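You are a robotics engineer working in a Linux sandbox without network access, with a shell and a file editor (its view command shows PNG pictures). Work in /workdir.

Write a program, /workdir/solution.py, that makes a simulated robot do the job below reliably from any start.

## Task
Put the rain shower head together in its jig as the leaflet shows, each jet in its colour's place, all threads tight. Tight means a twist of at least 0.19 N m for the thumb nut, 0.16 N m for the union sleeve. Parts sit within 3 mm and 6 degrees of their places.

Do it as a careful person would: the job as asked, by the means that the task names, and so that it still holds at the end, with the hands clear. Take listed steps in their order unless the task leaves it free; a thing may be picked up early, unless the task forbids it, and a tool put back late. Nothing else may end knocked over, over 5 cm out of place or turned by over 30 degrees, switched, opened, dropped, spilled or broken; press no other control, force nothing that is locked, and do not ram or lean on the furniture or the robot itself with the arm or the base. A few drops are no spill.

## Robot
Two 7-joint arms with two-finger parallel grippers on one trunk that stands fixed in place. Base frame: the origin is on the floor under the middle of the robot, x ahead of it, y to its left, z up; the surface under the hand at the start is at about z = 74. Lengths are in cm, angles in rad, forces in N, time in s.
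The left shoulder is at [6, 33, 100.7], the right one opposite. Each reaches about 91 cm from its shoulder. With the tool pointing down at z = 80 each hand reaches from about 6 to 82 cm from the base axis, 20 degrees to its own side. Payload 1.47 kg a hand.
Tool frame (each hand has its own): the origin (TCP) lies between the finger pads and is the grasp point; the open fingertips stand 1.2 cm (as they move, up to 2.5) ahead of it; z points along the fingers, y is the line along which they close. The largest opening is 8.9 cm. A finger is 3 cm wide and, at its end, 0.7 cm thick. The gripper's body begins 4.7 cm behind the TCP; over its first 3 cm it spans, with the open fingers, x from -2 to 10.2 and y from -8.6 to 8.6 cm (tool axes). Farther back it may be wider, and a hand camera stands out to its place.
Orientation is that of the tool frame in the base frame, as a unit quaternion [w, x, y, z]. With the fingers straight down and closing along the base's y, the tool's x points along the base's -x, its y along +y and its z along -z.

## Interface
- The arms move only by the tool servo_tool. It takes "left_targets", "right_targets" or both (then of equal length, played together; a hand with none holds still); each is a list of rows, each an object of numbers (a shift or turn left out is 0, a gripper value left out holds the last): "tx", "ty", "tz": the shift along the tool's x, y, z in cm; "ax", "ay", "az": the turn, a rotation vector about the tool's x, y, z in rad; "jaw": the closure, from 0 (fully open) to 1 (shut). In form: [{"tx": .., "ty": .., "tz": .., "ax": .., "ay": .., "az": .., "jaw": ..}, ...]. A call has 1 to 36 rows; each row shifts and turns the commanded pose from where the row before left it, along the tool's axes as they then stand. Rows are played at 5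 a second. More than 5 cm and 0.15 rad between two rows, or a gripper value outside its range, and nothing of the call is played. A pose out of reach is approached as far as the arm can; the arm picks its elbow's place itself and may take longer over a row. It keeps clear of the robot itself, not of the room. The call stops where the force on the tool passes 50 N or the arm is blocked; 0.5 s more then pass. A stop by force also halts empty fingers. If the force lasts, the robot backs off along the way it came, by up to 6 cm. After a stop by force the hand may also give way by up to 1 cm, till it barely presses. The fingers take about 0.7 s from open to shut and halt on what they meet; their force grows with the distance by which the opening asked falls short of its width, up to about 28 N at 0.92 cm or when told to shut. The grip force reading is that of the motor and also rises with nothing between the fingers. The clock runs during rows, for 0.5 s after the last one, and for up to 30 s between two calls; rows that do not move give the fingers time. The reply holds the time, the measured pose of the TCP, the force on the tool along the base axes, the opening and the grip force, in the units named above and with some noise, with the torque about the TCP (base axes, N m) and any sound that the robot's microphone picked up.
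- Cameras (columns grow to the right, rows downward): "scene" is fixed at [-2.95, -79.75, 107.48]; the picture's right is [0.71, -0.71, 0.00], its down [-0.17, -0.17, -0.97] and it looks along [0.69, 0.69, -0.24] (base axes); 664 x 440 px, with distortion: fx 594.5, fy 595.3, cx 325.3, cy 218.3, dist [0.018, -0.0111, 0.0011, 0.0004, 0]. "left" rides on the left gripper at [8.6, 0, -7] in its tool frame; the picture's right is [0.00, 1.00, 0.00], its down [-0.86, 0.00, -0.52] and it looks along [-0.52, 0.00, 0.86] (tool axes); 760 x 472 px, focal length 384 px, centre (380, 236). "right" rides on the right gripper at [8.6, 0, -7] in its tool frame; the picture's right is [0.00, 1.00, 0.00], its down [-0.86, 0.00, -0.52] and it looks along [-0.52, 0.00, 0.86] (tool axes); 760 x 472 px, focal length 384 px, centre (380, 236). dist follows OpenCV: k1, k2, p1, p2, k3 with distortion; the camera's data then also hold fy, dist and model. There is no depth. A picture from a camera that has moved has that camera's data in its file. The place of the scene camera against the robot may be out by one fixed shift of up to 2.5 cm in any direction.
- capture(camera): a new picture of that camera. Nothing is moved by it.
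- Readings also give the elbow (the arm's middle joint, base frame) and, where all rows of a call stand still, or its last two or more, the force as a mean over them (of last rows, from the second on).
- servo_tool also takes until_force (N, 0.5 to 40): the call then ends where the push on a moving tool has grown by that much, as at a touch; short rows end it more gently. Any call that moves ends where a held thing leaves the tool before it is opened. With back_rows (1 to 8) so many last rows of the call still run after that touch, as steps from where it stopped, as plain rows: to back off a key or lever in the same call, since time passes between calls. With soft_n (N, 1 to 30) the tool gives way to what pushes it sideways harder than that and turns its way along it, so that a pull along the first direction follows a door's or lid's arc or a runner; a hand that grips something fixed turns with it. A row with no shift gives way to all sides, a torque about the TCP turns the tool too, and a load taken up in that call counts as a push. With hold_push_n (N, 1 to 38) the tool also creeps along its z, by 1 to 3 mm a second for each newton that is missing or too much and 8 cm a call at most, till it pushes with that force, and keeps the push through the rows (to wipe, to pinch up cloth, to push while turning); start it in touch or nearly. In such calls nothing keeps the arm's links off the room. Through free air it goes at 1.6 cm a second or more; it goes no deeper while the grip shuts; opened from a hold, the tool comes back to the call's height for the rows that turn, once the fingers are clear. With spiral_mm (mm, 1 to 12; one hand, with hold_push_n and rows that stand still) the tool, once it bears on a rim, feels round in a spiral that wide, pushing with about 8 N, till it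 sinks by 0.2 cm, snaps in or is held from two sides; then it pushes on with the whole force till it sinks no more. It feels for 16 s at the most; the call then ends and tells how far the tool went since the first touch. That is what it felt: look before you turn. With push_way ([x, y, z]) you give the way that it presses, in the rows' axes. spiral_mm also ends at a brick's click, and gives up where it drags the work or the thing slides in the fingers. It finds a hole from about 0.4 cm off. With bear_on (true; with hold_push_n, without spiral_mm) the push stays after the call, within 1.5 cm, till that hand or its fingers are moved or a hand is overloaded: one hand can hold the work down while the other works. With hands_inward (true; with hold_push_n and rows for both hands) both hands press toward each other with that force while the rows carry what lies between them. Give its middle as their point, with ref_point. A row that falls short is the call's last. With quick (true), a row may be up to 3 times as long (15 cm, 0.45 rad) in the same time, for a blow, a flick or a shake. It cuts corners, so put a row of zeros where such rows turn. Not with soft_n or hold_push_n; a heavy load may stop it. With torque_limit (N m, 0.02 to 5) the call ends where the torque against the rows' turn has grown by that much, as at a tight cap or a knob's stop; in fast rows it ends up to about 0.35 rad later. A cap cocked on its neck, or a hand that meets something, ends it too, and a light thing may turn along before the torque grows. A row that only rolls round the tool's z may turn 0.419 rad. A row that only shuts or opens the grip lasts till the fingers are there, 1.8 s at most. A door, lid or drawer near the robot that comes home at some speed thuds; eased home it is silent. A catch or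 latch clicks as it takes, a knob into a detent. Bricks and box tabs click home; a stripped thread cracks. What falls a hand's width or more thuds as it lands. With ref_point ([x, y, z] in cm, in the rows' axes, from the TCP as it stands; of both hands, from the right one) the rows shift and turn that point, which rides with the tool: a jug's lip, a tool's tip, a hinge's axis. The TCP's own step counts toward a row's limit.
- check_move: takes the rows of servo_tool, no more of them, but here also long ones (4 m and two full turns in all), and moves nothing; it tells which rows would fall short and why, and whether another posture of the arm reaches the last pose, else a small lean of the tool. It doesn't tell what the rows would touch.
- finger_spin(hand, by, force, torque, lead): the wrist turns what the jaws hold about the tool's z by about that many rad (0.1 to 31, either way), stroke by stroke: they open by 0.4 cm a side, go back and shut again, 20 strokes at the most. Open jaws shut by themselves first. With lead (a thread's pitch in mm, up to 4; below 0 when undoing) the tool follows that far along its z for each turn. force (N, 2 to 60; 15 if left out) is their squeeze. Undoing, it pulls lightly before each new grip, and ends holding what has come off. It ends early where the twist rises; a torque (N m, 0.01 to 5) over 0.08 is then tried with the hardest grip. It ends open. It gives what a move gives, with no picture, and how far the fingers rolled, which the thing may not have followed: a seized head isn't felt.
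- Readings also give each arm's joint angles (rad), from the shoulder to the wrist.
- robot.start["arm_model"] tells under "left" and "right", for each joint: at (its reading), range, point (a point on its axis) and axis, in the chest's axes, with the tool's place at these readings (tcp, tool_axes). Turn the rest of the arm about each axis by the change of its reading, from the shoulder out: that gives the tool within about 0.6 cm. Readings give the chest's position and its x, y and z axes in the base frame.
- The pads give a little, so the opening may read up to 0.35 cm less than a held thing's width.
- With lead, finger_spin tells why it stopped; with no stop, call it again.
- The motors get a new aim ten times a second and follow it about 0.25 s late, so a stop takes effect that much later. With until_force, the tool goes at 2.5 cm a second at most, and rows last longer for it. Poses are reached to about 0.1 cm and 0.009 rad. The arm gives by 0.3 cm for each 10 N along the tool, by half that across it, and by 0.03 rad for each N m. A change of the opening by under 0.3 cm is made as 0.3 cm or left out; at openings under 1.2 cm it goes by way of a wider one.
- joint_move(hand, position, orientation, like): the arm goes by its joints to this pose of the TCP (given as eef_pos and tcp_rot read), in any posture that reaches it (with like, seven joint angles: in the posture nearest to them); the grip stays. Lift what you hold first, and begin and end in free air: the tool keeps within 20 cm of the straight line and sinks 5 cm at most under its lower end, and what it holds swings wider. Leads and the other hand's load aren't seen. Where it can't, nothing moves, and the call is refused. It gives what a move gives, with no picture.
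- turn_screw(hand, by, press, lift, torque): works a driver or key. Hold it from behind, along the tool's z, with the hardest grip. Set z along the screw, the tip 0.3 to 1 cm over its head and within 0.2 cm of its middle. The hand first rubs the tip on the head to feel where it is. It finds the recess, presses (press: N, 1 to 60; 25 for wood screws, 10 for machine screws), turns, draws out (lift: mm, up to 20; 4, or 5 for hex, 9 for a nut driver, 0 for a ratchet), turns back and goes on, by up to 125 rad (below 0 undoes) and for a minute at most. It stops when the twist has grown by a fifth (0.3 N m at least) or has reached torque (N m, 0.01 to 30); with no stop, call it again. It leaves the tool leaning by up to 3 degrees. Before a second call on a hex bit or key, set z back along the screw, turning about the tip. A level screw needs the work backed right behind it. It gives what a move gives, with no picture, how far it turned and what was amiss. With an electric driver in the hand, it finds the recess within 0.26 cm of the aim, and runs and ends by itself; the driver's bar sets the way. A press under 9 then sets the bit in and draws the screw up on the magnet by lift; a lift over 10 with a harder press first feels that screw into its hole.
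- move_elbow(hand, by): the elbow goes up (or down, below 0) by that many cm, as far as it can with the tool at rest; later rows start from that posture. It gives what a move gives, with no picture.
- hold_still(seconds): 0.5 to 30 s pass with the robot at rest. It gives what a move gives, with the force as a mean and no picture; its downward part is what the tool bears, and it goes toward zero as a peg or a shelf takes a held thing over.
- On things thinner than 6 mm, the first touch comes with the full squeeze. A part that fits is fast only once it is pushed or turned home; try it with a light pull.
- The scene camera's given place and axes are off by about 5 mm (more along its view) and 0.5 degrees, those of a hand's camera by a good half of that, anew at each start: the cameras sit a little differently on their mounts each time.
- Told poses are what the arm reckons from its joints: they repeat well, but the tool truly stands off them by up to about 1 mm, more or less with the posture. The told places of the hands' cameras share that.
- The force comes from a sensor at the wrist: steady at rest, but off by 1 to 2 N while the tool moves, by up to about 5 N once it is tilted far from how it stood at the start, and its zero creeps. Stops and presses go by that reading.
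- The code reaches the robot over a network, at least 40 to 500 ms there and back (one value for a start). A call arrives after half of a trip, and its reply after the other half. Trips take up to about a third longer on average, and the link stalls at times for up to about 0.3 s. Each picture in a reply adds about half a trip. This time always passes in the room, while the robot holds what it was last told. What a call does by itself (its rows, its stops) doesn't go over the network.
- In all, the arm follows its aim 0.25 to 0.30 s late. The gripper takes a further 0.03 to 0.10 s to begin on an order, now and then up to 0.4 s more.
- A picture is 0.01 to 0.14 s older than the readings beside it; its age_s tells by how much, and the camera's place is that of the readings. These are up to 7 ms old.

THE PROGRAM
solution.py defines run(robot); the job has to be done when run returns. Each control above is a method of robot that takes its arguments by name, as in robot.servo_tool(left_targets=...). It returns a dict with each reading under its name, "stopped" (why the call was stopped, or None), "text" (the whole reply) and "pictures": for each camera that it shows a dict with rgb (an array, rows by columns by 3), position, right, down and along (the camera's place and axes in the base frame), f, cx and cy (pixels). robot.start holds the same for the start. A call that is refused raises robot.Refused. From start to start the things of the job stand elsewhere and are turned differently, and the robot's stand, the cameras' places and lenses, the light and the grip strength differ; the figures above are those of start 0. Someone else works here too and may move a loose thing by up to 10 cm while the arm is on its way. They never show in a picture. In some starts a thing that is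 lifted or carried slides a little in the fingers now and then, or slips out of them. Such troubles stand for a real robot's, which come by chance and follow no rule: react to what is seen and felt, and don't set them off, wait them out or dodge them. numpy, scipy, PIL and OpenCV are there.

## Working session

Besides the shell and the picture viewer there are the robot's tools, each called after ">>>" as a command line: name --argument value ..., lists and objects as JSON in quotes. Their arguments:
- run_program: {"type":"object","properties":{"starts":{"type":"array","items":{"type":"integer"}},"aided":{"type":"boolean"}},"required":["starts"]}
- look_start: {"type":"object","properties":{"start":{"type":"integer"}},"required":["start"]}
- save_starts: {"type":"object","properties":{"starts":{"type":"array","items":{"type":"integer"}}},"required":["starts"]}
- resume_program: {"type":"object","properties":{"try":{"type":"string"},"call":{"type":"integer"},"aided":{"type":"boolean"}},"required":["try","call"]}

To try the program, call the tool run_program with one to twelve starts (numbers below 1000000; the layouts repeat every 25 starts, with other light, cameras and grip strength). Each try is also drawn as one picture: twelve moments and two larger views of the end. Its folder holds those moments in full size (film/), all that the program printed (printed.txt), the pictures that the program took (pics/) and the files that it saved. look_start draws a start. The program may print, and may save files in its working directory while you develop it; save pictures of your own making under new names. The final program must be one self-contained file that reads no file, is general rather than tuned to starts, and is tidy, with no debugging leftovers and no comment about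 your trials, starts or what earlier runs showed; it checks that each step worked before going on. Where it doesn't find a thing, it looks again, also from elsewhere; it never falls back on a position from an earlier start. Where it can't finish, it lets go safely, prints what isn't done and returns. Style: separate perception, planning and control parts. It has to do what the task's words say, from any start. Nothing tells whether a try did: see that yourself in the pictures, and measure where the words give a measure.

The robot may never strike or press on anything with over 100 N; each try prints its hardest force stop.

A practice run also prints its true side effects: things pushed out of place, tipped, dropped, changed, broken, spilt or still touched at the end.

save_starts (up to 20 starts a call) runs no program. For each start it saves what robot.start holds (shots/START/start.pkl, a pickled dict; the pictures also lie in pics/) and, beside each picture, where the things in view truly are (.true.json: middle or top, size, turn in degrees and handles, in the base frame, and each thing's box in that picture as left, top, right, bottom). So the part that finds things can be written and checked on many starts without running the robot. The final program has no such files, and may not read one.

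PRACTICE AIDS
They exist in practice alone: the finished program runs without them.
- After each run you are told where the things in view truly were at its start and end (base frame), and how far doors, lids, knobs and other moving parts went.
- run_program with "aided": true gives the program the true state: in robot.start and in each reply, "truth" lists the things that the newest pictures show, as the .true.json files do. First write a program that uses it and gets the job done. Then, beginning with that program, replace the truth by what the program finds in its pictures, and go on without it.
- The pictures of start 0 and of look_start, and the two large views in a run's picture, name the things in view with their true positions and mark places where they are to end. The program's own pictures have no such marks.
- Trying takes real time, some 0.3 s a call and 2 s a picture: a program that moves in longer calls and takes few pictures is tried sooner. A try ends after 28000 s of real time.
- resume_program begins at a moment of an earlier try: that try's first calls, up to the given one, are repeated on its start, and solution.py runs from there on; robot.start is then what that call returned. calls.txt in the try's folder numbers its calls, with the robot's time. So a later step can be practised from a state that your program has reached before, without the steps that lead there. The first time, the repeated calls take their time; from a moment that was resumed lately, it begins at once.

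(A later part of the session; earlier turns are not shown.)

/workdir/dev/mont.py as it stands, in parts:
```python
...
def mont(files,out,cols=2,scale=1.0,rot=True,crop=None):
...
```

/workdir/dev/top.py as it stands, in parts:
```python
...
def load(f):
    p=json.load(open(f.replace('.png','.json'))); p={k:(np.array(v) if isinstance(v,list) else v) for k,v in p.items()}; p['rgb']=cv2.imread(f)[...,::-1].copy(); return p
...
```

View /workdir/pics/a.png

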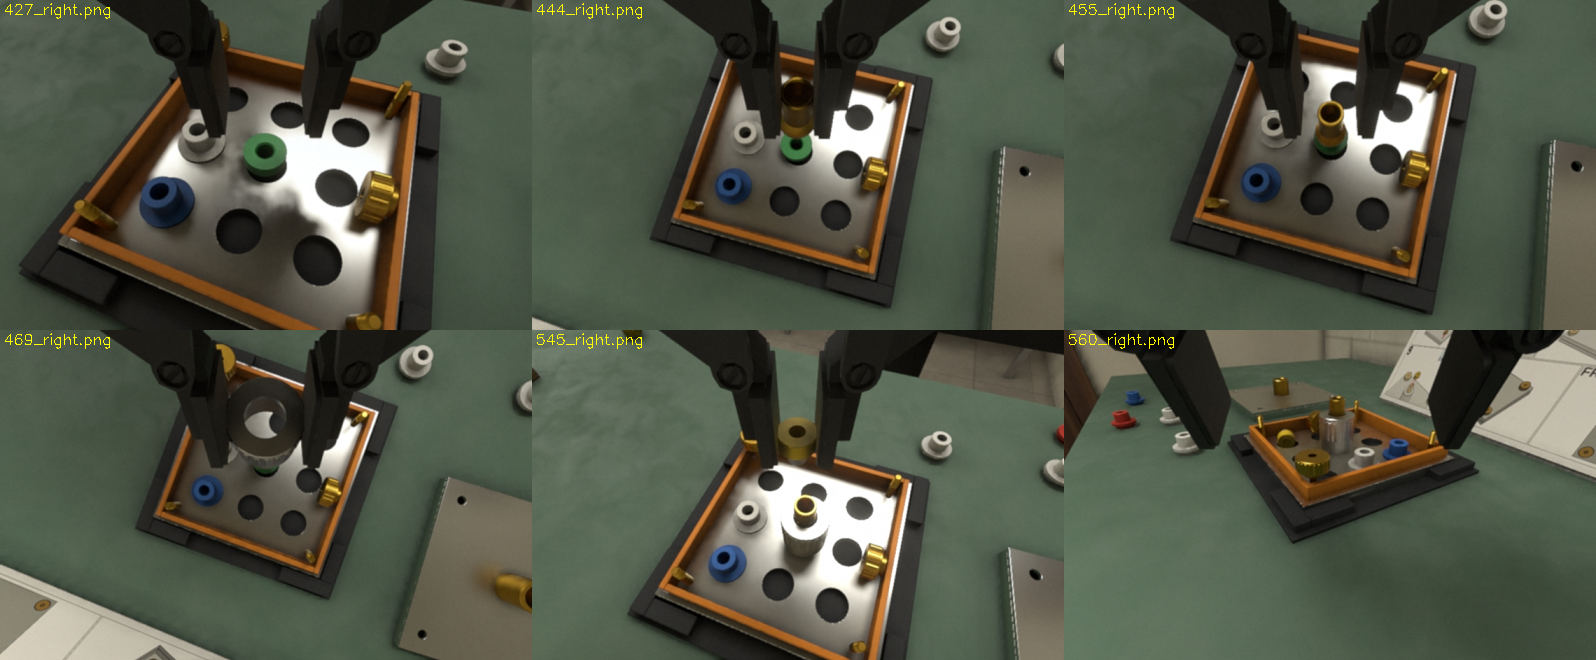

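```bash
cd /workdir && ls && ls runs dev && cat dev/base.py
```

```text
dev
pics
runs
shots
solution.py
start0
dev:
base.py
cal0_l.npy
cal0_r.npy
geo.py
mont.py
side.py
top.py

runs:
003_start0
004_start0
005_start0
006_start0
007_start0
008_start0
009_start0
010_start0
011_start0
012_start0
013_start0
import numpy as np, cv2, pickle, time
from scipy.spatial.transform import Rotation as Rot
np.set_printoptions(precision=2,suppress=True,linewidth=160)
def rz(a): return Rot.from_rotvec([0,0,a]).as_matrix()
def ry(a): return Rot.from_rotvec([0,a,0]).as_matrix()
def qmat(q): return Rot.from_quat([q[1],q[2],q[3],q[0]]).as_matrix()
CAM=np.array([8.6,0,-7]); ALONG=np.array([-0.517,0,0.856]); UP=np.array([0,0,1.])
OUT=np.array([[1.0,0,0],[0,-1,0],[0,0,-1]])
def pose(yaw,lean): return rz(np.radians(yaw))@ry(-np.radians(lean))@OUT
def jw(w): return float(np.clip(1-w/8.89,0,1))
class Arm:
    def __init__(s, robot, side):
        s.robot, s.side = robot, side
        s.take(robot.start if 't' in robot.start else robot.hold_still(seconds=0.5))
    def take(s, r):
        s.r=r
        s.p=np.array(r[s.side+'_eef_pos']); s.R=qmat(r[s.side+'_tcp_rot']); s.F=np.array(r[s.side+'_ft_force'])
        return r
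    def rows(s,p,R,step=4.5,turn=0.14,jaw=None):
        p=np.array(p,float)
        rv=Rot.from_matrix(s.R.T@R).as_rotvec()
        n=int(max(1,np.ceil(np.linalg.norm(p-s.p)/step),np.ceil(np.linalg.norm(rv)/turn)))
        out=[]
        for i in range(n):
            Ri=s.R@Rot.from_rotvec(rv*i/n).as_matrix()
            t=Ri.T@(p-s.p)/n
            row=dict(zip(['tx','ty','tz','ax','ay','az'],map(float,[*t,*(rv/n)])))
            if jaw is not None: row['jaw']=jaw
            out.append(row)
        return out
    def sv(s,rows,**kw): return s.take(s.robot.servo_tool(**{s.side+'_targets':rows},**kw))
    def go(s,p,R=None,step=4.5,jaw=None,**kw):
        if R is None: R=s.R
        rows=s.rows(p,R,step,jaw=jaw)
        for i in range(0,len(rows),36):
            r=s.sv(rows[i:i+36],**kw)
            if r['stopped']: s.st('STOP'); return r
        if np.linalg.norm(s.p-p)>0.5: print('short',p,s.p-p)
        return r
    def fine(s,p,R=None,tol=0.035):
        for k in range(5):
            if np.linalg.norm((s.p-p)[:2])<tol and abs(s.p[2]-p[2])<0.08: break
            s.go(p,R)
        print('fine',k,s.p-p)
    def st(a,tag=''):
        r=a.r;s=a.side
        print(tag,r['t'],r[s+'_eef_pos'],'F',r[s+'_ft_force'],'T',r[s+'_torque'],'w',r[s+'_gripper_width'],r[s+'_gripper_force'],(r['stopped'] or '')[:90],{k:v for k,v in r.items() if k not in('t','text','stopped','pictures','truth','arm_model') and not k.startswith(('left_','right_','chest','left joints','right joints','stopped in'))} or '')
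    def cap(a,*names):
        r=a.robot.capture(camera=a.side)
        for t in r.get('truth',[]):
            if t['name'] in names and np.linalg.norm(np.array(t['centre'])-a.p)<11: print('   true',t['name'],t['centre'],t['yaw'],t['tilt'],t['foot_top_z'])
        return r
def grasp_tcp(xy,zlow,yaw,lean):
    R=pose(yaw,lean); s=-0.9*min(1,lean/25)
    return np.array([*xy,zlow+(1.5+s)*np.sin(np.radians(lean))])-R@[s,0,2.5],R
def pick(a,xy,zlow,yaw,lean,w):
    p,R=grasp_tcp(xy,zlow,yaw,lean)
    a.go([*p[:2],86],R,jaw=jw(w+1.6)); a.go(p+UP*1.5,R,2); a.go(p,R,0.7)
    a.sv([{'jaw':1}]); a.st('grip'); off=a.p-[*xy,74]
    a.go([*p[:2],86],R,2); a.st('lift')
    return off
def probe(a,p,R,dz=0.1,fmax=20,n=20):
    p=np.array(p)
    for k in range(n):
        d=a.R.T@[0,0,-dz]
        a.sv([dict(tx=d[0],ty=d[1],tz=d[2])]); a.st(f' dz {a.p-p}')
        if abs(a.F[2])>fmax: break
def setup(L,R):
    L.go([45,35,98],pose(-90,0)); L.go([48,35,95],pose(0,10)); R.go([45,-35,98],pose(90,0)); R.go([48,-35,95],pose(0,10))
def push(a,n,rows=8,**kw):
    a.sv([{}]*rows,hold_push_n=n,push_way=[float(v) for v in a.R.T@-UP],**kw); a.st(f'push {n} {kw}')
    print('   ',[l for l in a.r['text'].split('\n') if not l.startswith(('left','right','chest','t:'))], a.r.get(a.side+'_mean force'))
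def rel(a,d,n=1,**kw):
    d=a.R.T@np.array(d)/n
    return a.sv([dict(tx=d[0],ty=d[1],tz=d[2])]*n,**kw)
def pick(a,xy,zlow,yaw,lean,w,shut=None):
    p,R=grasp_tcp(xy,zlow,yaw,lean)
    a.go([*p[:2],86],R,jaw=jw(w+1.6)); a.go(p+UP*1.5,R,2); a.go(p+UP*0.5,R,0.5);a.go(p,R,0.25)
    a.sv([{'jaw':jw(w+0.4)},{'jaw':1 if shut is None else jw(shut)}]); a.st('grip'); off=a.p-[*xy,74]
    a.go([*p[:2],86],R,2); a.st('lift')
    return off
JR=np.array([66.73,-2.92,74.94]); JL=np.array([66.87,-3.04,74.88])
import sys
def txt(a): print('   ',[l[:200] for l in a.r['text'].split('\n') if not l.startswith(('left','right','chest','t:'))])
def spin(a,**kw):
    a.take(a.robot.finger_spin(hand=a.side,**kw)); print('spin',kw,a.r['t'],a.p,a.F,a.r[a.side+'_gripper_width'],a.r[a.side+'_joint angles'][6]); txt(a)
```

```bash
cd /workdir && cat dev/geo.py dev/top.py dev/mont.py && cat solution.py | head -150
```

```text
import sys,glob,json,pickle,numpy as np,cv2
sys.path.insert(0,'/workdir/dev')
from top import load
from mont import mont
from scipy.spatial.transform import Rotation as Rot
from scipy.optimize import least_squares
from scipy.ndimage import map_coordinates
np.set_printoptions(precision=3,suppress=True,linewidth=160)
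def cam(p,c):
    A=np.stack([p['right'],p['down'],p['along']],1)
    return p['position']+A@c[:3], A@Rot.from_rotvec(c[3:6]).as_matrix()
def proj(p,c,P):
    o,A=cam(p,c); q=(P-o)@A; xy=q[...,:2]/q[...,2:]
    if len(c)>6: xy=xy*(1+c[6]+c[7]*(xy**2).sum(-1,keepdims=True))
    return p['f']*xy+[p['cx']-0.5,p['cy']-0.5]
def rect(p,c,ctr,z,half,s):
    g=np.arange(-half,half+1e-6,1/s); X,Y=np.meshgrid(ctr[0]-g,ctr[1]-g,indexing='ij')
    uv=proj(p,c,np.stack([X,Y,0*X+z],-1)).astype(np.float32)
    return cv2.remap(p['rgb'],uv[...,0],uv[...,1],cv2.INTER_CUBIC)
def holes(j,dr=0):
    x,y,z,yaw,pitch,r=j
    a=np.linspace(0,2*np.pi,24,endpoint=False)
    P=np.array([[i*pitch+(r+dr)*np.cos(t),k*pitch+(r+dr)*np.sin(t),0] for i in(-1,0,1) for k in(-1,0,1) for t in a])
    return P@Rot.from_rotvec([0,0,yaw]).as_matrix().T+[x,y,z]
def edges(p,c,j,w):
    u=proj(p,c,holes(j)); n=proj(p,c,holes(j,0.01))-u; n/=np.linalg.norm(n,axis=1,keepdims=True)
    t=np.arange(-w,w+0.01,0.25); S=u[:,None]+n[:,None]*t[None,:,None]
    g=cv2.GaussianBlur(p['rgb'].astype(np.float32).mean(2),(0,0),0.7)
    v=map_coordinates(g,[S[...,1],S[...,0]],order=1)
    d=v[:,4:]-v[:,:-4]; k=d.argmax(1); ok=(d.max(1)>5)&(k>0)&(k<d.shape[1]-1)&(u[:,1]>10)&(u[:,1]<460)
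    return u+n*t[2:-2][k][:,None],n,ok
if __name__=='__main__':
    for s in range(4):
        d=pickle.load(open(f'shots/{s}/start.pkl','rb'))
        for h in('left','right'):
            q=d[h+'_tcp_rot'];R=Rot.from_quat([*q[1:],q[0]]).as_matrix();p=d['pictures'][h]
            print(R.T@(p['position']-d[h+'_eef_pos']),R.T@p['along'],R.T@p['right'])
    fs=sorted(glob.glob('runs/004_start0/pics/*_right.png'))[1:]+['runs/003_start0/pics/013_right.png','runs/003_start0/pics/011_right.png']
    fl=sorted(glob.glob('runs/004_start0/pics/*_left.png'))[-3:]
    for fs,name in((fs,'r'),(fl,'l')):
      ps=[load(f) for f in fs]
      for nc in (8,6):
        c=np.zeros(nc); E=[]
        for p in ps:
            im=rect(p,c,[66.5,-2],75.2,12,10).astype(np.float32).mean(2)
            T=np.ones((121,121),np.float32)
            for i in(-1,0,1):
                for k in(-1,0,1): cv2.circle(T,(60+40*i,60+40*k),11,0,-1)
            m=cv2.matchTemplate(np.log(im+20),T,cv2.TM_CCOEFF_NORMED); i,k=np.unravel_index(m.argmax(),m.shape)
            j=np.array([66.5+6-i/10,-2+6-k/10,75.2,0,4,1.1])
            for w in(7,4,3):
                e,n,ok=edges(p,c,j,w)
                j[[0,1,2,3,5]]=least_squares(lambda x:((proj(p,c,holes([*x[:4],4,x[4]]))-e)*n).sum(1)[ok],j[[0,1,2,3,5]],loss='cauchy',f_scale=0.5).x
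            E.append((e,n,ok))
            if nc==8: print(round(m.max(),2),j,ok.sum())
        f=lambda x:np.concatenate([((proj(p,x[6:],holes(x[:6]))-e)*n).sum(1)[ok] for p,(e,n,ok) in zip(ps,E)])
        r=least_squares(f,np.r_[j,c],loss='cauchy',f_scale=0.5)
        print(name,r.x[:6],r.x[6:9],np.degrees(r.x[9:12]),r.x[12:],'med',np.median(abs(r.fun)))
      np.save(f'dev/cal0_{name}.npy',r.x)
      for p,(e,n,ok) in zip(ps,E):
            q=least_squares(lambda x:((proj(p,r.x[6:],holes([*x,*r.x[4:6]]))-e)*n).sum(1)[ok],r.x[:4],loss='cauchy',f_scale=0.5); print('   ',q.x-r.x[:4],np.median(abs(q.fun)).round(2))
import pickle,json,numpy as np,cv2
def proj(pic,P):
    d=P-pic['position']; z=d@pic['along']; x=d@pic['right']/z; y=d@pic['down']/z
    if 'dist' in pic:
        k1,k2,p1,p2,k3=pic['dist']; r2=x*x+y*y; k=1+k1*r2+k2*r2*r2
        x,y=x*k+2*p1*x*y+p2*(r2+2*x*x),y*k+p1*(r2+2*y*y)+2*p2*x*y
    return np.stack([pic['f']*x+pic['cx'],pic.get('fy',pic['f'])*y+pic['cy']],-1)
def top(pic,z,x0=30,x1=100,y0=-70,y1=65,s=4):
    X,Y=np.meshgrid(np.arange(x1,x0,-1/s),np.arange(y1,y0,-1/s),indexing='ij')
    uv=proj(pic,np.stack([X,Y,0*X+z],-1)).astype(np.float32)-0.5
    return cv2.remap(pic['rgb'],uv[...,0],uv[...,1],cv2.INTER_CUBIC)[...,::-1]
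def load(f):
    p=json.load(open(f.replace('.png','.json'))); p={k:(np.array(v) if isinstance(v,list) else v) for k,v in p.items()}; p['rgb']=cv2.imread(f)[...,::-1].copy(); return p
if __name__=='__main__':
    ims=[]
    for s in range(30):
        d=pickle.load(open(f'shots/{s}/start.pkl','rb'))
        th=json.load(open(f'shots/{s}/pics/000_left.true.json'))['things']
        print(s,d['chest position'],d['chest axes'][0],d['arm_model']['left']['point'][0],d['left_eef_pos'],d['right_eef_pos'],d['left_tcp_rot'],th[0]['foot_top_z'],d['pictures']['left']['f'],d['pictures']['left']['rgb'].shape, d['pictures']['scene']['position'],d['right_joint angles'][6],d['left_joint angles'][6])
        if s<25:
            a=top(d['pictures']['left'],75,s=3.4);b=top(d['pictures']['right'],75,s=3.4)
            im=np.maximum(a,b).copy(); cv2.putText(im,str(s),(5,20),0,0.7,(0,255,255),2)
            for y in (33,-33): cv2.circle(im,(int((65-y)*3.4),int((100-6)*3.4)),int(71*3.4),(0,0,255))
            ims.append(im)
    import mont
    mont.mont(ims,'pics/a.png',4,1,False)
import sys,cv2,numpy as np
def mont(files,out,cols=2,scale=1.0,rot=True,crop=None):
    ims=[]
    for f in files:
        im=cv2.imread(f) if isinstance(f,str) else f
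        if crop: im=im[crop[1]:crop[3],crop[0]:crop[2]]
        if rot and not (isinstance(f,str) and ('scene' in f or 'film' in f)): im=im[::-1,::-1]
        im=cv2.resize(im,None,fx=scale,fy=scale,interpolation=cv2.INTER_CUBIC if scale>1 else cv2.INTER_AREA).copy()
        if isinstance(f,str): cv2.putText(im,f.split('/')[-1],(3,14),0,0.5,(0,255,255),1)
        ims.append(im)
    h=max(i.shape[0] for i in ims);w=max(i.shape[1] for i in ims)
    rows=(len(ims)+cols-1)//cols
    M=np.zeros((rows*h,cols*w,3),np.uint8)
    for k,i in enumerate(ims): M[k//cols*h:k//cols*h+i.shape[0],k%cols*w:k%cols*w+i.shape[1]]=i
    cv2.imwrite(out,M)
if __name__=='__main__':
    mont(sys.argv[4:],sys.argv[1],int(sys.argv[2]),float(sys.argv[3]))
import numpy as np, cv2, pickle, time
from scipy.spatial.transform import Rotation as Rot
np.set_printoptions(precision=2,suppress=True,linewidth=160)
def rz(a): return Rot.from_rotvec([0,0,a]).as_matrix()
def ry(a): return Rot.from_rotvec([0,a,0]).as_matrix()
def qmat(q): return Rot.from_quat([q[1],q[2],q[3],q[0]]).as_matrix()
CAM=np.array([8.6,0,-7]); ALONG=np.array([-0.517,0,0.856]); UP=np.array([0,0,1.])
OUT=np.array([[1.0,0,0],[0,-1,0],[0,0,-1]])
def pose(yaw,lean): return rz(np.radians(yaw))@ry(-np.radians(lean))@OUT
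def jw(w): return float(np.clip(1-w/8.89,0,1))
class Arm:
    def __init__(s, robot, side):
        s.robot, s.side = robot, side
        s.take(robot.start if 't' in robot.start else robot.hold_still(seconds=0.5))
    def take(s, r):
        s.r=r
        s.p=np.array(r[s.side+'_eef_pos']); s.R=qmat(r[s.side+'_tcp_rot']); s.F=np.array(r[s.side+'_ft_force'])
        return r
    def rows(s,p,R,step=4.5,turn=0.14,jaw=None):
        p=np.array(p,float)
        rv=Rot.from_matrix(s.R.T@R).as_rotvec()
        n=int(max(1,np.ceil(np.linalg.norm(p-s.p)/step),np.ceil(np.linalg.norm(rv)/turn)))
        out=[]
        for i in range(n):
            Ri=s.R@Rot.from_rotvec(rv*i/n).as_matrix()
            t=Ri.T@(p-s.p)/n
            row=dict(zip(['tx','ty','tz','ax','ay','az'],map(float,[*t,*(rv/n)])))
            if jaw is not None: row['jaw']=jaw
            out.append(row)
        return out
    def sv(s,rows,**kw): return s.take(s.robot.servo_tool(**{s.side+'_targets':rows},**kw))
    def go(s,p,R=None,step=4.5,jaw=None,**kw):
        if R is None: R=s.R
        rows=s.rows(p,R,step,jaw=jaw)
        for i in range(0,len(rows),36):
            r=s.sv(rows[i:i+36],**kw)
            if r['stopped']: s.st('STOP'); return r
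        if np.linalg.norm(s.p-p)>0.5: print('short',p,s.p-p)
        return r
    def fine(s,p,R=None,tol=0.035):
        for k in range(5):
            if np.linalg.norm((s.p-p)[:2])<tol and abs(s.p[2]-p[2])<0.08: break
            s.go(p,R)
        print('fine',k,s.p-p)
    def st(a,tag=''):
        r=a.r;s=a.side
        print(tag,r['t'],r[s+'_eef_pos'],'F',r[s+'_ft_force'],'T',r[s+'_torque'],'w',r[s+'_gripper_width'],r[s+'_gripper_force'],(r['stopped'] or '')[:90],{k:v for k,v in r.items() if k not in('t','text','stopped','pictures','truth','arm_model') and not k.startswith(('left_','right_','chest','left joints','right joints','stopped in'))} or '')
    def cap(a,*names):
        r=a.robot.capture(camera=a.side)
        for t in r.get('truth',[]):
            if t['name'] in names and np.linalg.norm(np.array(t['centre'])-a.p)<11: print('   true',t['name'],t['centre'],t['yaw'],t['tilt'],t['foot_top_z'])
        return r
def grasp_tcp(xy,zlow,yaw,lean):
    R=pose(yaw,lean); s=-0.9*min(1,lean/25)
    return np.array([*xy,zlow+(1.5+s)*np.sin(np.radians(lean))])-R@[s,0,2.5],R
def pick(a,xy,zlow,yaw,lean,w):
    p,R=grasp_tcp(xy,zlow,yaw,lean)
    a.go([*p[:2],86],R,jaw=jw(w+1.6)); a.go(p+UP*1.5,R,2); a.go(p,R,0.7)
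    a.sv([{'jaw':1}]); a.st('grip'); off=a.p-[*xy,74]
    a.go([*p[:2],86],R,2); a.st('lift')
    return off
def probe(a,p,R,dz=0.1,fmax=20,n=20):
    p=np.array(p)
    for k in range(n):
        d=a.R.T@[0,0,-dz]
        a.sv([dict(tx=d[0],ty=d[1],tz=d[2])]); a.st(f' dz {a.p-p}')
        if abs(a.F[2])>fmax: break
def setup(L,R):
    L.go([45,35,98],pose(-90,0)); L.go([48,35,95],pose(0,10)); R.go([45,-35,98],pose(90,0)); R.go([48,-35,95],pose(0,10))
def push(a,n,rows=8,**kw):
    a.sv([{}]*rows,hold_push_n=n,push_way=[float(v) for v in a.R.T@-UP],**kw); a.st(f'push {n} {kw}')
    print('   ',[l for l in a.r['text'].split('\n') if not l.startswith(('left','right','chest','t:'))], a.r.get(a.side+'_mean force'))
def rel(a,d,n=1,**kw):
    d=a.R.T@np.array(d)/n
    return a.sv([dict(tx=d[0],ty=d[1],tz=d[2])]*n,**kw)
def pick(a,xy,zlow,yaw,lean,w,shut=None):
    p,R=grasp_tcp(xy,zlow,yaw,lean)
    a.go([*p[:2],86],R,jaw=jw(w+1.6)); a.go(p+UP*1.5,R,2); a.go(p+UP*0.5,R,0.5);a.go(p,R,0.25)
    a.sv([{'jaw':jw(w+0.4)},{'jaw':1 if shut is None else jw(shut)}]); a.st('grip'); off=a.p-[*xy,74]
    a.go([*p[:2],86],R,2); a.st('lift')
    return off
JR=np.array([66.73,-2.92,74.94]); JL=np.array([66.87,-3.04,74.88])
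import sys
def txt(a): print('   ',[l[:200] for l in a.r['text'].split('\n') if not l.startswith(('left','right','chest','t:'))])
def spin(a,**kw):
    a.take(a.robot.finger_spin(hand=a.side,**kw)); print('spin',kw,a.r['t'],a.p,a.F,a.r[a.side+'_gripper_width'],a.r[a.side+'_joint angles'][6]); txt(a)
def tr(a,*names):
    print('   ',[(t['name'],t['centre'],t['yaw'],t['tilt'],t['foot_top_z']) for t in a.r.get('truth',[]) if t['name'] in names and np.linalg.norm(np.array(t['centre'])-a.p)<9])
def run(robot):
    sys.stdout=open('log.txt','w',buffering=1)
    L,R=Arm(robot,'left'),Arm(robot,'right'); a=R
    J=np.array([66.6,-3.17,74.94]);c=np.array([*(J[:2]+[6.3,-6.3]),78])
    for k in range(40):
        w=a.R.T@(-UP*0.14); ref=[float(v) for v in a.R.T@(c-a.p)]
        a.sv([dict(ax=w[0],ay=w[1],az=w[2])]*13+[{'jaw':jw(3.4)}]+[dict(ax=-w[0],ay=-w[1],az=-w[2])]*13+[{'jaw':1}],ref_point=ref,torque_limit=0.17)
        if k%4==0 or a.r['stopped']: a.st(f'turn{k}'); tr(a,'thumb nut')
        if a.r['stopped']: break
    for k in range(6):
        w=a.R.T@(-UP*0.05); ref=[float(v) for v in a.R.T@(c-a.p)]
        a.sv([dict(ax=w[0],ay=w[1],az=w[2])]*2,ref_point=ref); print(a.r['right_torque'],a.F,a.r.get('heard'),end=''); tr(a,'thumb nut')
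    a.sv([{'jaw':jw(3.4)}]); a.go(a.p+UP*5)
    print('NUT')
    off=pick(a,[52.15,-12.0],74.4,20,0,2.5); Q=pose(20,0)
    p=np.array([*(J[:2]+[-6.3,-6.3]),78])+off
    a.go(p+UP*6,Q); a.cap(); a.go(p+UP*1.0,Q,2); a.fine(p+UP*0.4,Q); print(p)
    a.go(p-UP*1.3,Q,0.1,until_force=3); push(a,5); a.cap('thumb nut')
    for k in range(4):
        spin(a,by=20,lead=1.0,torque=0.25); tr(a,'thumb nut')
        if 'stopped' in a.r['text']: break
    a.go(a.p+UP*5)
    for name,xy,zl,yaw,lean,w,zb,hov in (('flow limiter',[49.05,-43.5],74.8,20,0,2.5,78.7,0.9),('ball joint',[79.25,-22.85],77.2,15,20,1.46,79.8,0.9),('union sleeve',[85.25,-33.84],75.5,20,30,3.5,78.5,6.3),('inlet filter',[57.15,-54.3],75.1,20,0,1.9,83.5,1.3)):
        print(name)
        a.go([*a.p[:2],90])
        off=pick(a,xy,zl,yaw,lean,w); Q=pose(yaw,lean); p=np.array([*J[:2],zb])+off
        a.go([*a.p[:2],92],Q);a.go([*p[:2],92],Q); a.go(p+UP*(hov+0.4),Q,2); a.fine(p+UP*hov,Q); print(p); a.cap(name,'back cover')
        a.go(p-UP*1,Q,0.22,until_force=3); tr(a,name); push(a,4); tr(a,name); push(a,16,soft_n=3); a.cap(name)
        if name=='union sleeve':
            push(a,4)
            for k in range(40):
                c=np.array([*J[:2],80])
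                if k==0: w_=a.R.T@(UP*0.14); a.sv([{'jaw':jw(4.4)}]+[dict(ax=w_[0],ay=w_[1],az=w_[2])]*9+[{'jaw':1}],ref_point=[float(v) for v in a.R.T@(c-a.p)])
                w_=a.R.T@(-UP*0.14); ref=[float(v) for v in a.R.T@(c-a.p)]
                a.sv([dict(ax=w_[0],ay=w_[1],az=w_[2])]*13+[{'jaw':jw(4.4)}]+[dict(ax=-w_[0],ay=-w_[1],az=-w_[2])]*13+[{'jaw':1}],ref_point=ref,torque_limit=0.17)
                if k%4==0 or a.r['stopped']: a.st(f'turn{k}'); tr(a,name)
                if a.r['stopped']: break
            for k in range(6):
                w_=a.R.T@(-UP*0.05); ref=[float(v) for v in a.R.T@(c-a.p)]
                a.sv([dict(ax=w_[0],ay=w_[1],az=w_[2])]*2,ref_point=ref); print(a.r['right_torque'],a.F,a.r.get('heard'),end=''); tr(a,name)
        else:
            rel(a,UP*1.1,4); 
            for k in range(2): rel(a,UP*0.3); print('pull',a.p,a.F,end=''); tr(a,name)
            push(a,3,12)
        a.sv([{'jaw':jw(w+1)}]); a.go(a.p+UP*4,Q,1); a.cap(name)
    a.go([52,-10,92],pose(-90,0)); a.go([58,-16,84],pose(-120,-25),jaw=0); a.cap()
```

View /workdir/start0/pics/000_scene.png

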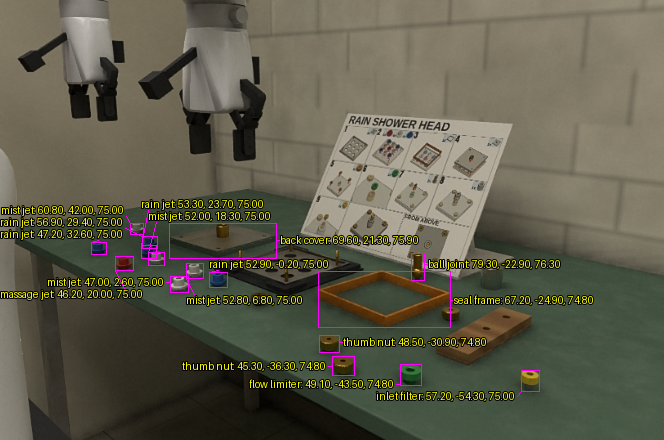

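```bash
cd /workdir && ls runs/003_start0/pics | head -50; python3 - <<'E'
import json
for s in (0,1,3):
    for c in ('scene','left','right'):
        d=json.load(open(f'shots/{s}/pics/000_{c}.true.json'))
        print(s,c,[k for k in d], len(d['things']))
print(json.dumps(json.load(open('shots/1/pics/000_scene.true.json')))[:1500])
E
```

```text
000_left.json
000_left.png
000_right.json
000_right.png
000_scene.json
000_scene.png
003_right.json
003_right.png
006_right.json
006_right.png
008_right.json
008_right.png
011_right.json
011_right.png
013_right.json
013_right.png
016_right.json
016_right.png
018_right.json
018_right.png
021_right.json
021_right.png
023_right.json
023_right.png
026_right.json
026_right.png
028_right.json
028_right.png
032_left.json
032_left.png
035_left.json
035_left.png
036_scene.json
036_scene.png
0 scene ['time_s', 'things'] 16
0 left ['time_s', 'things'] 16
0 right ['time_s', 'things'] 16
1 scene ['time_s', 'things'] 16
1 left ['time_s', 'things'] 16
1 right ['time_s', 'things'] 16
3 scene ['time_s', 'things'] 16
3 left ['time_s', 'things'] 16
3 right ['time_s', 'things'] 16
{"time_s": 0.0, "things": [{"name": "rain jet", "centre": [74.2, 5.6, 75.0], "size": [2.9, 2.9, 2.0], "yaw": -93.0, "tilt": 0, "foot_top_z": [74.0, 76.0], "box": [317, 209, 330, 220]}, {"name": "mist jet", "centre": [54.8, 30.8, 75.0], "size": [2.9, 2.9, 2.0], "yaw": 106.0, "tilt": 0, "foot_top_z": [74.0, 76.0], "box": [187, 198, 200, 209]}, {"name": "rain jet", "centre": [44.8, -39.4, 75.0], "size": [2.9, 2.9, 2.0], "yaw": -173.0, "tilt": 0, "foot_top_z": [74.0, 76.0], "box": [358, 343, 379, 364]}, {"name": "mist jet", "centre": [45.7, 10.8, 75.0], "size": [2.9, 2.9, 2.0], "yaw": -46.0, "tilt": 0, "foot_top_z": [74.0, 76.0], "box": [190, 231, 205, 244]}, {"name": "massage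 jet", "centre": [52.4, 23.3, 75.0], "size": [2.9, 2.9, 2.0], "yaw": 102.0, "tilt": 0, "foot_top_z": [74.0, 76.0], "box": [191, 209, 205, 220]}, {"name": "mist jet", "centre": [52.3, -14.0, 75.0], "size": [2.9, 2.9, 2.0], "yaw": -163.0, "tilt": 0, "foot_top_z": [74.0, 76.0], "box": [290, 264, 307, 280]}, {"name": "rain jet", "centre": [46.2, -9.6, 75.0], "size": [2.9, 2.9, 2.0], "yaw": 66.0, "tilt": 0, "foot_top_z": [74.0, 76.0], "box": [247, 265, 263, 280]}, {"name": "mist jet", "centre": [46.4, 19.2, 75.0], "size": [2.9, 2.9, 2.0], "yaw": -10.0, "tilt": 0, "foot_top_z": [74.0, 76.0], "box": [175, 219, 189, 231]}, {"name": "rain jet", "centre": [48.6, -21.5, 75.0], "size": [2.9, 2.9, 2.0], "yaw": 92.0, "tilt": 0, "foot_top_z": [74.0, 76.0], "box": [299, 285, 317, 302]}, {"name": "seal frame", "centre": [65.
```

```bash
cd /workdir && python3 dev/mont.py pics/a.png 4 0.72 $(for s in 12 13 14 15 16 17 18 19 20 21 22 23 24 25 26 27; do echo shots/$s/pics/000_scene.png; done)
```

```text
(no output)
```

View /workdir/pics/a.png

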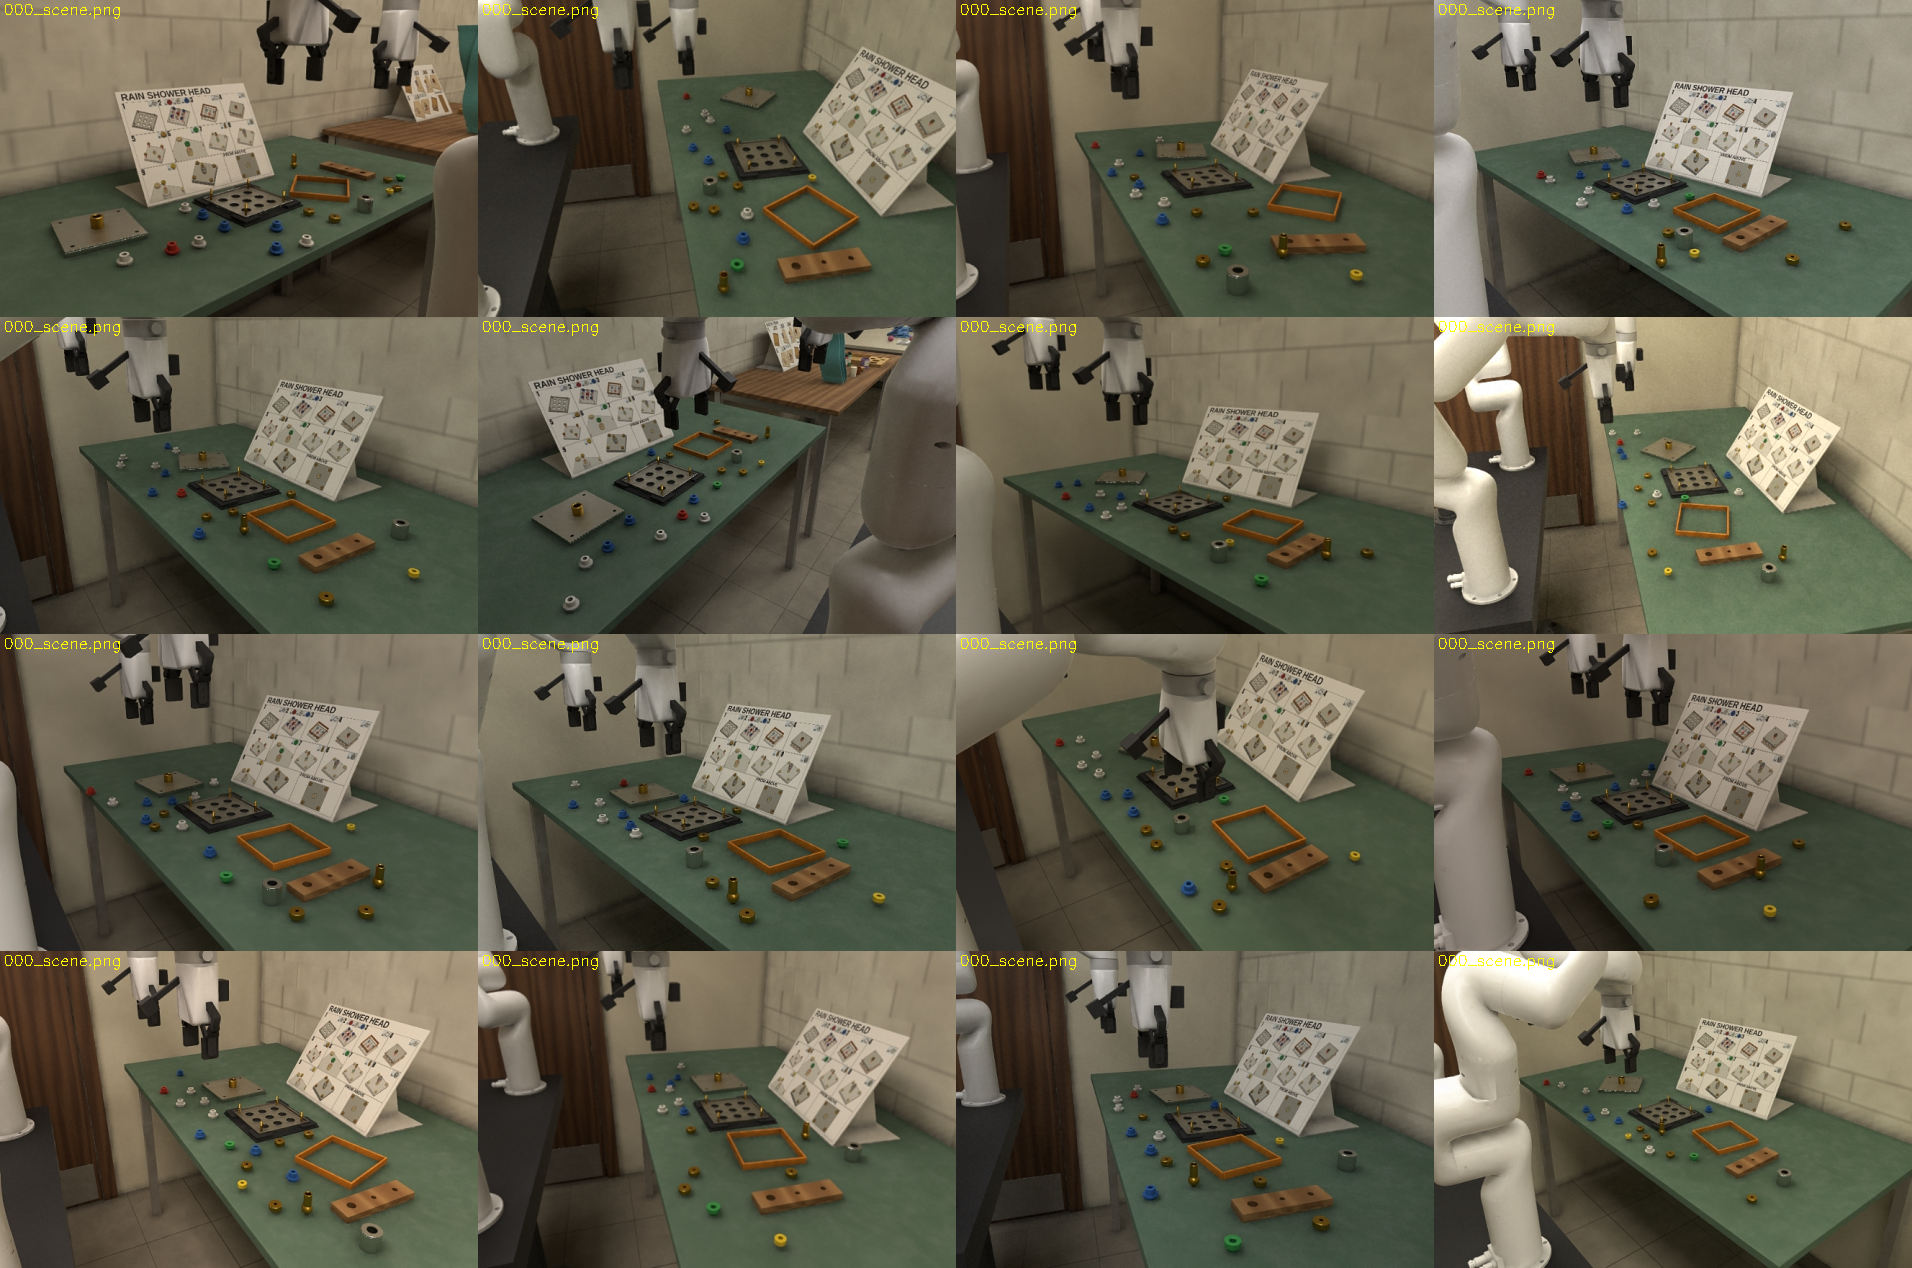

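```bash
cd /workdir && cat > /tmp/leaf.py <<'E'
import sys,cv2,numpy as np,pickle
sys.path.insert(0,'dev')
from mont import mont
ims=[]
for s in list(range(30))+[53,78]:
    d=pickle.load(open(f'shots/{s}/start.pkl','rb'))
    im=d['pictures']['scene']['rgb'][...,::-1].copy()
    f=im.astype(np.float32)
    g=f.mean(2)
    # leaflet: bright & textured
    tex=cv2.blur(np.abs(cv2.Laplacian(cv2.GaussianBlur(g,(0,0),0.8),cv2.CV_32F))*(cv2.blur(g,(15,15))>np.percentile(g,70)),(61,61))
    y,x=np.unravel_index(tex.argmax(),tex.shape)
    red=cv2.GaussianBlur((f[...,2]-f[...,1]),(0,0),1.2)-cv2.GaussianBlur((f[...,2]-f[...,1]),(0,0),5)
    blue=cv2.GaussianBlur(np.maximum(0,(f[...,0]-f[...,1])-cv2.medianBlur((f[...,0]-f[...,1]+128).clip(0,255).astype(np.uint8),21)+128.),(0,0),7)
    m=np.zeros_like(g); m[max(0,y-60):y+30,max(0,x-70):x+70]=1
    y,x=np.unravel_index((blue*m).argmax(),g.shape)
    c=cv2.resize(im[max(0,y-24):y+30,x-30:x+30],None,fx=4,fy=4,interpolation=cv2.INTER_CUBIC)
    c=(c/np.percentile(c,90,axis=(0,1))*230).clip(0,255).astype(np.uint8)
    cv2.putText(c,str(s),(3,16),0,0.6,(0,0,255),2); ims.append(c)
mont(ims,'pics/a.png',8,1,False)
E
python3 /tmp/leaf.py
```

```text
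(no output)
```

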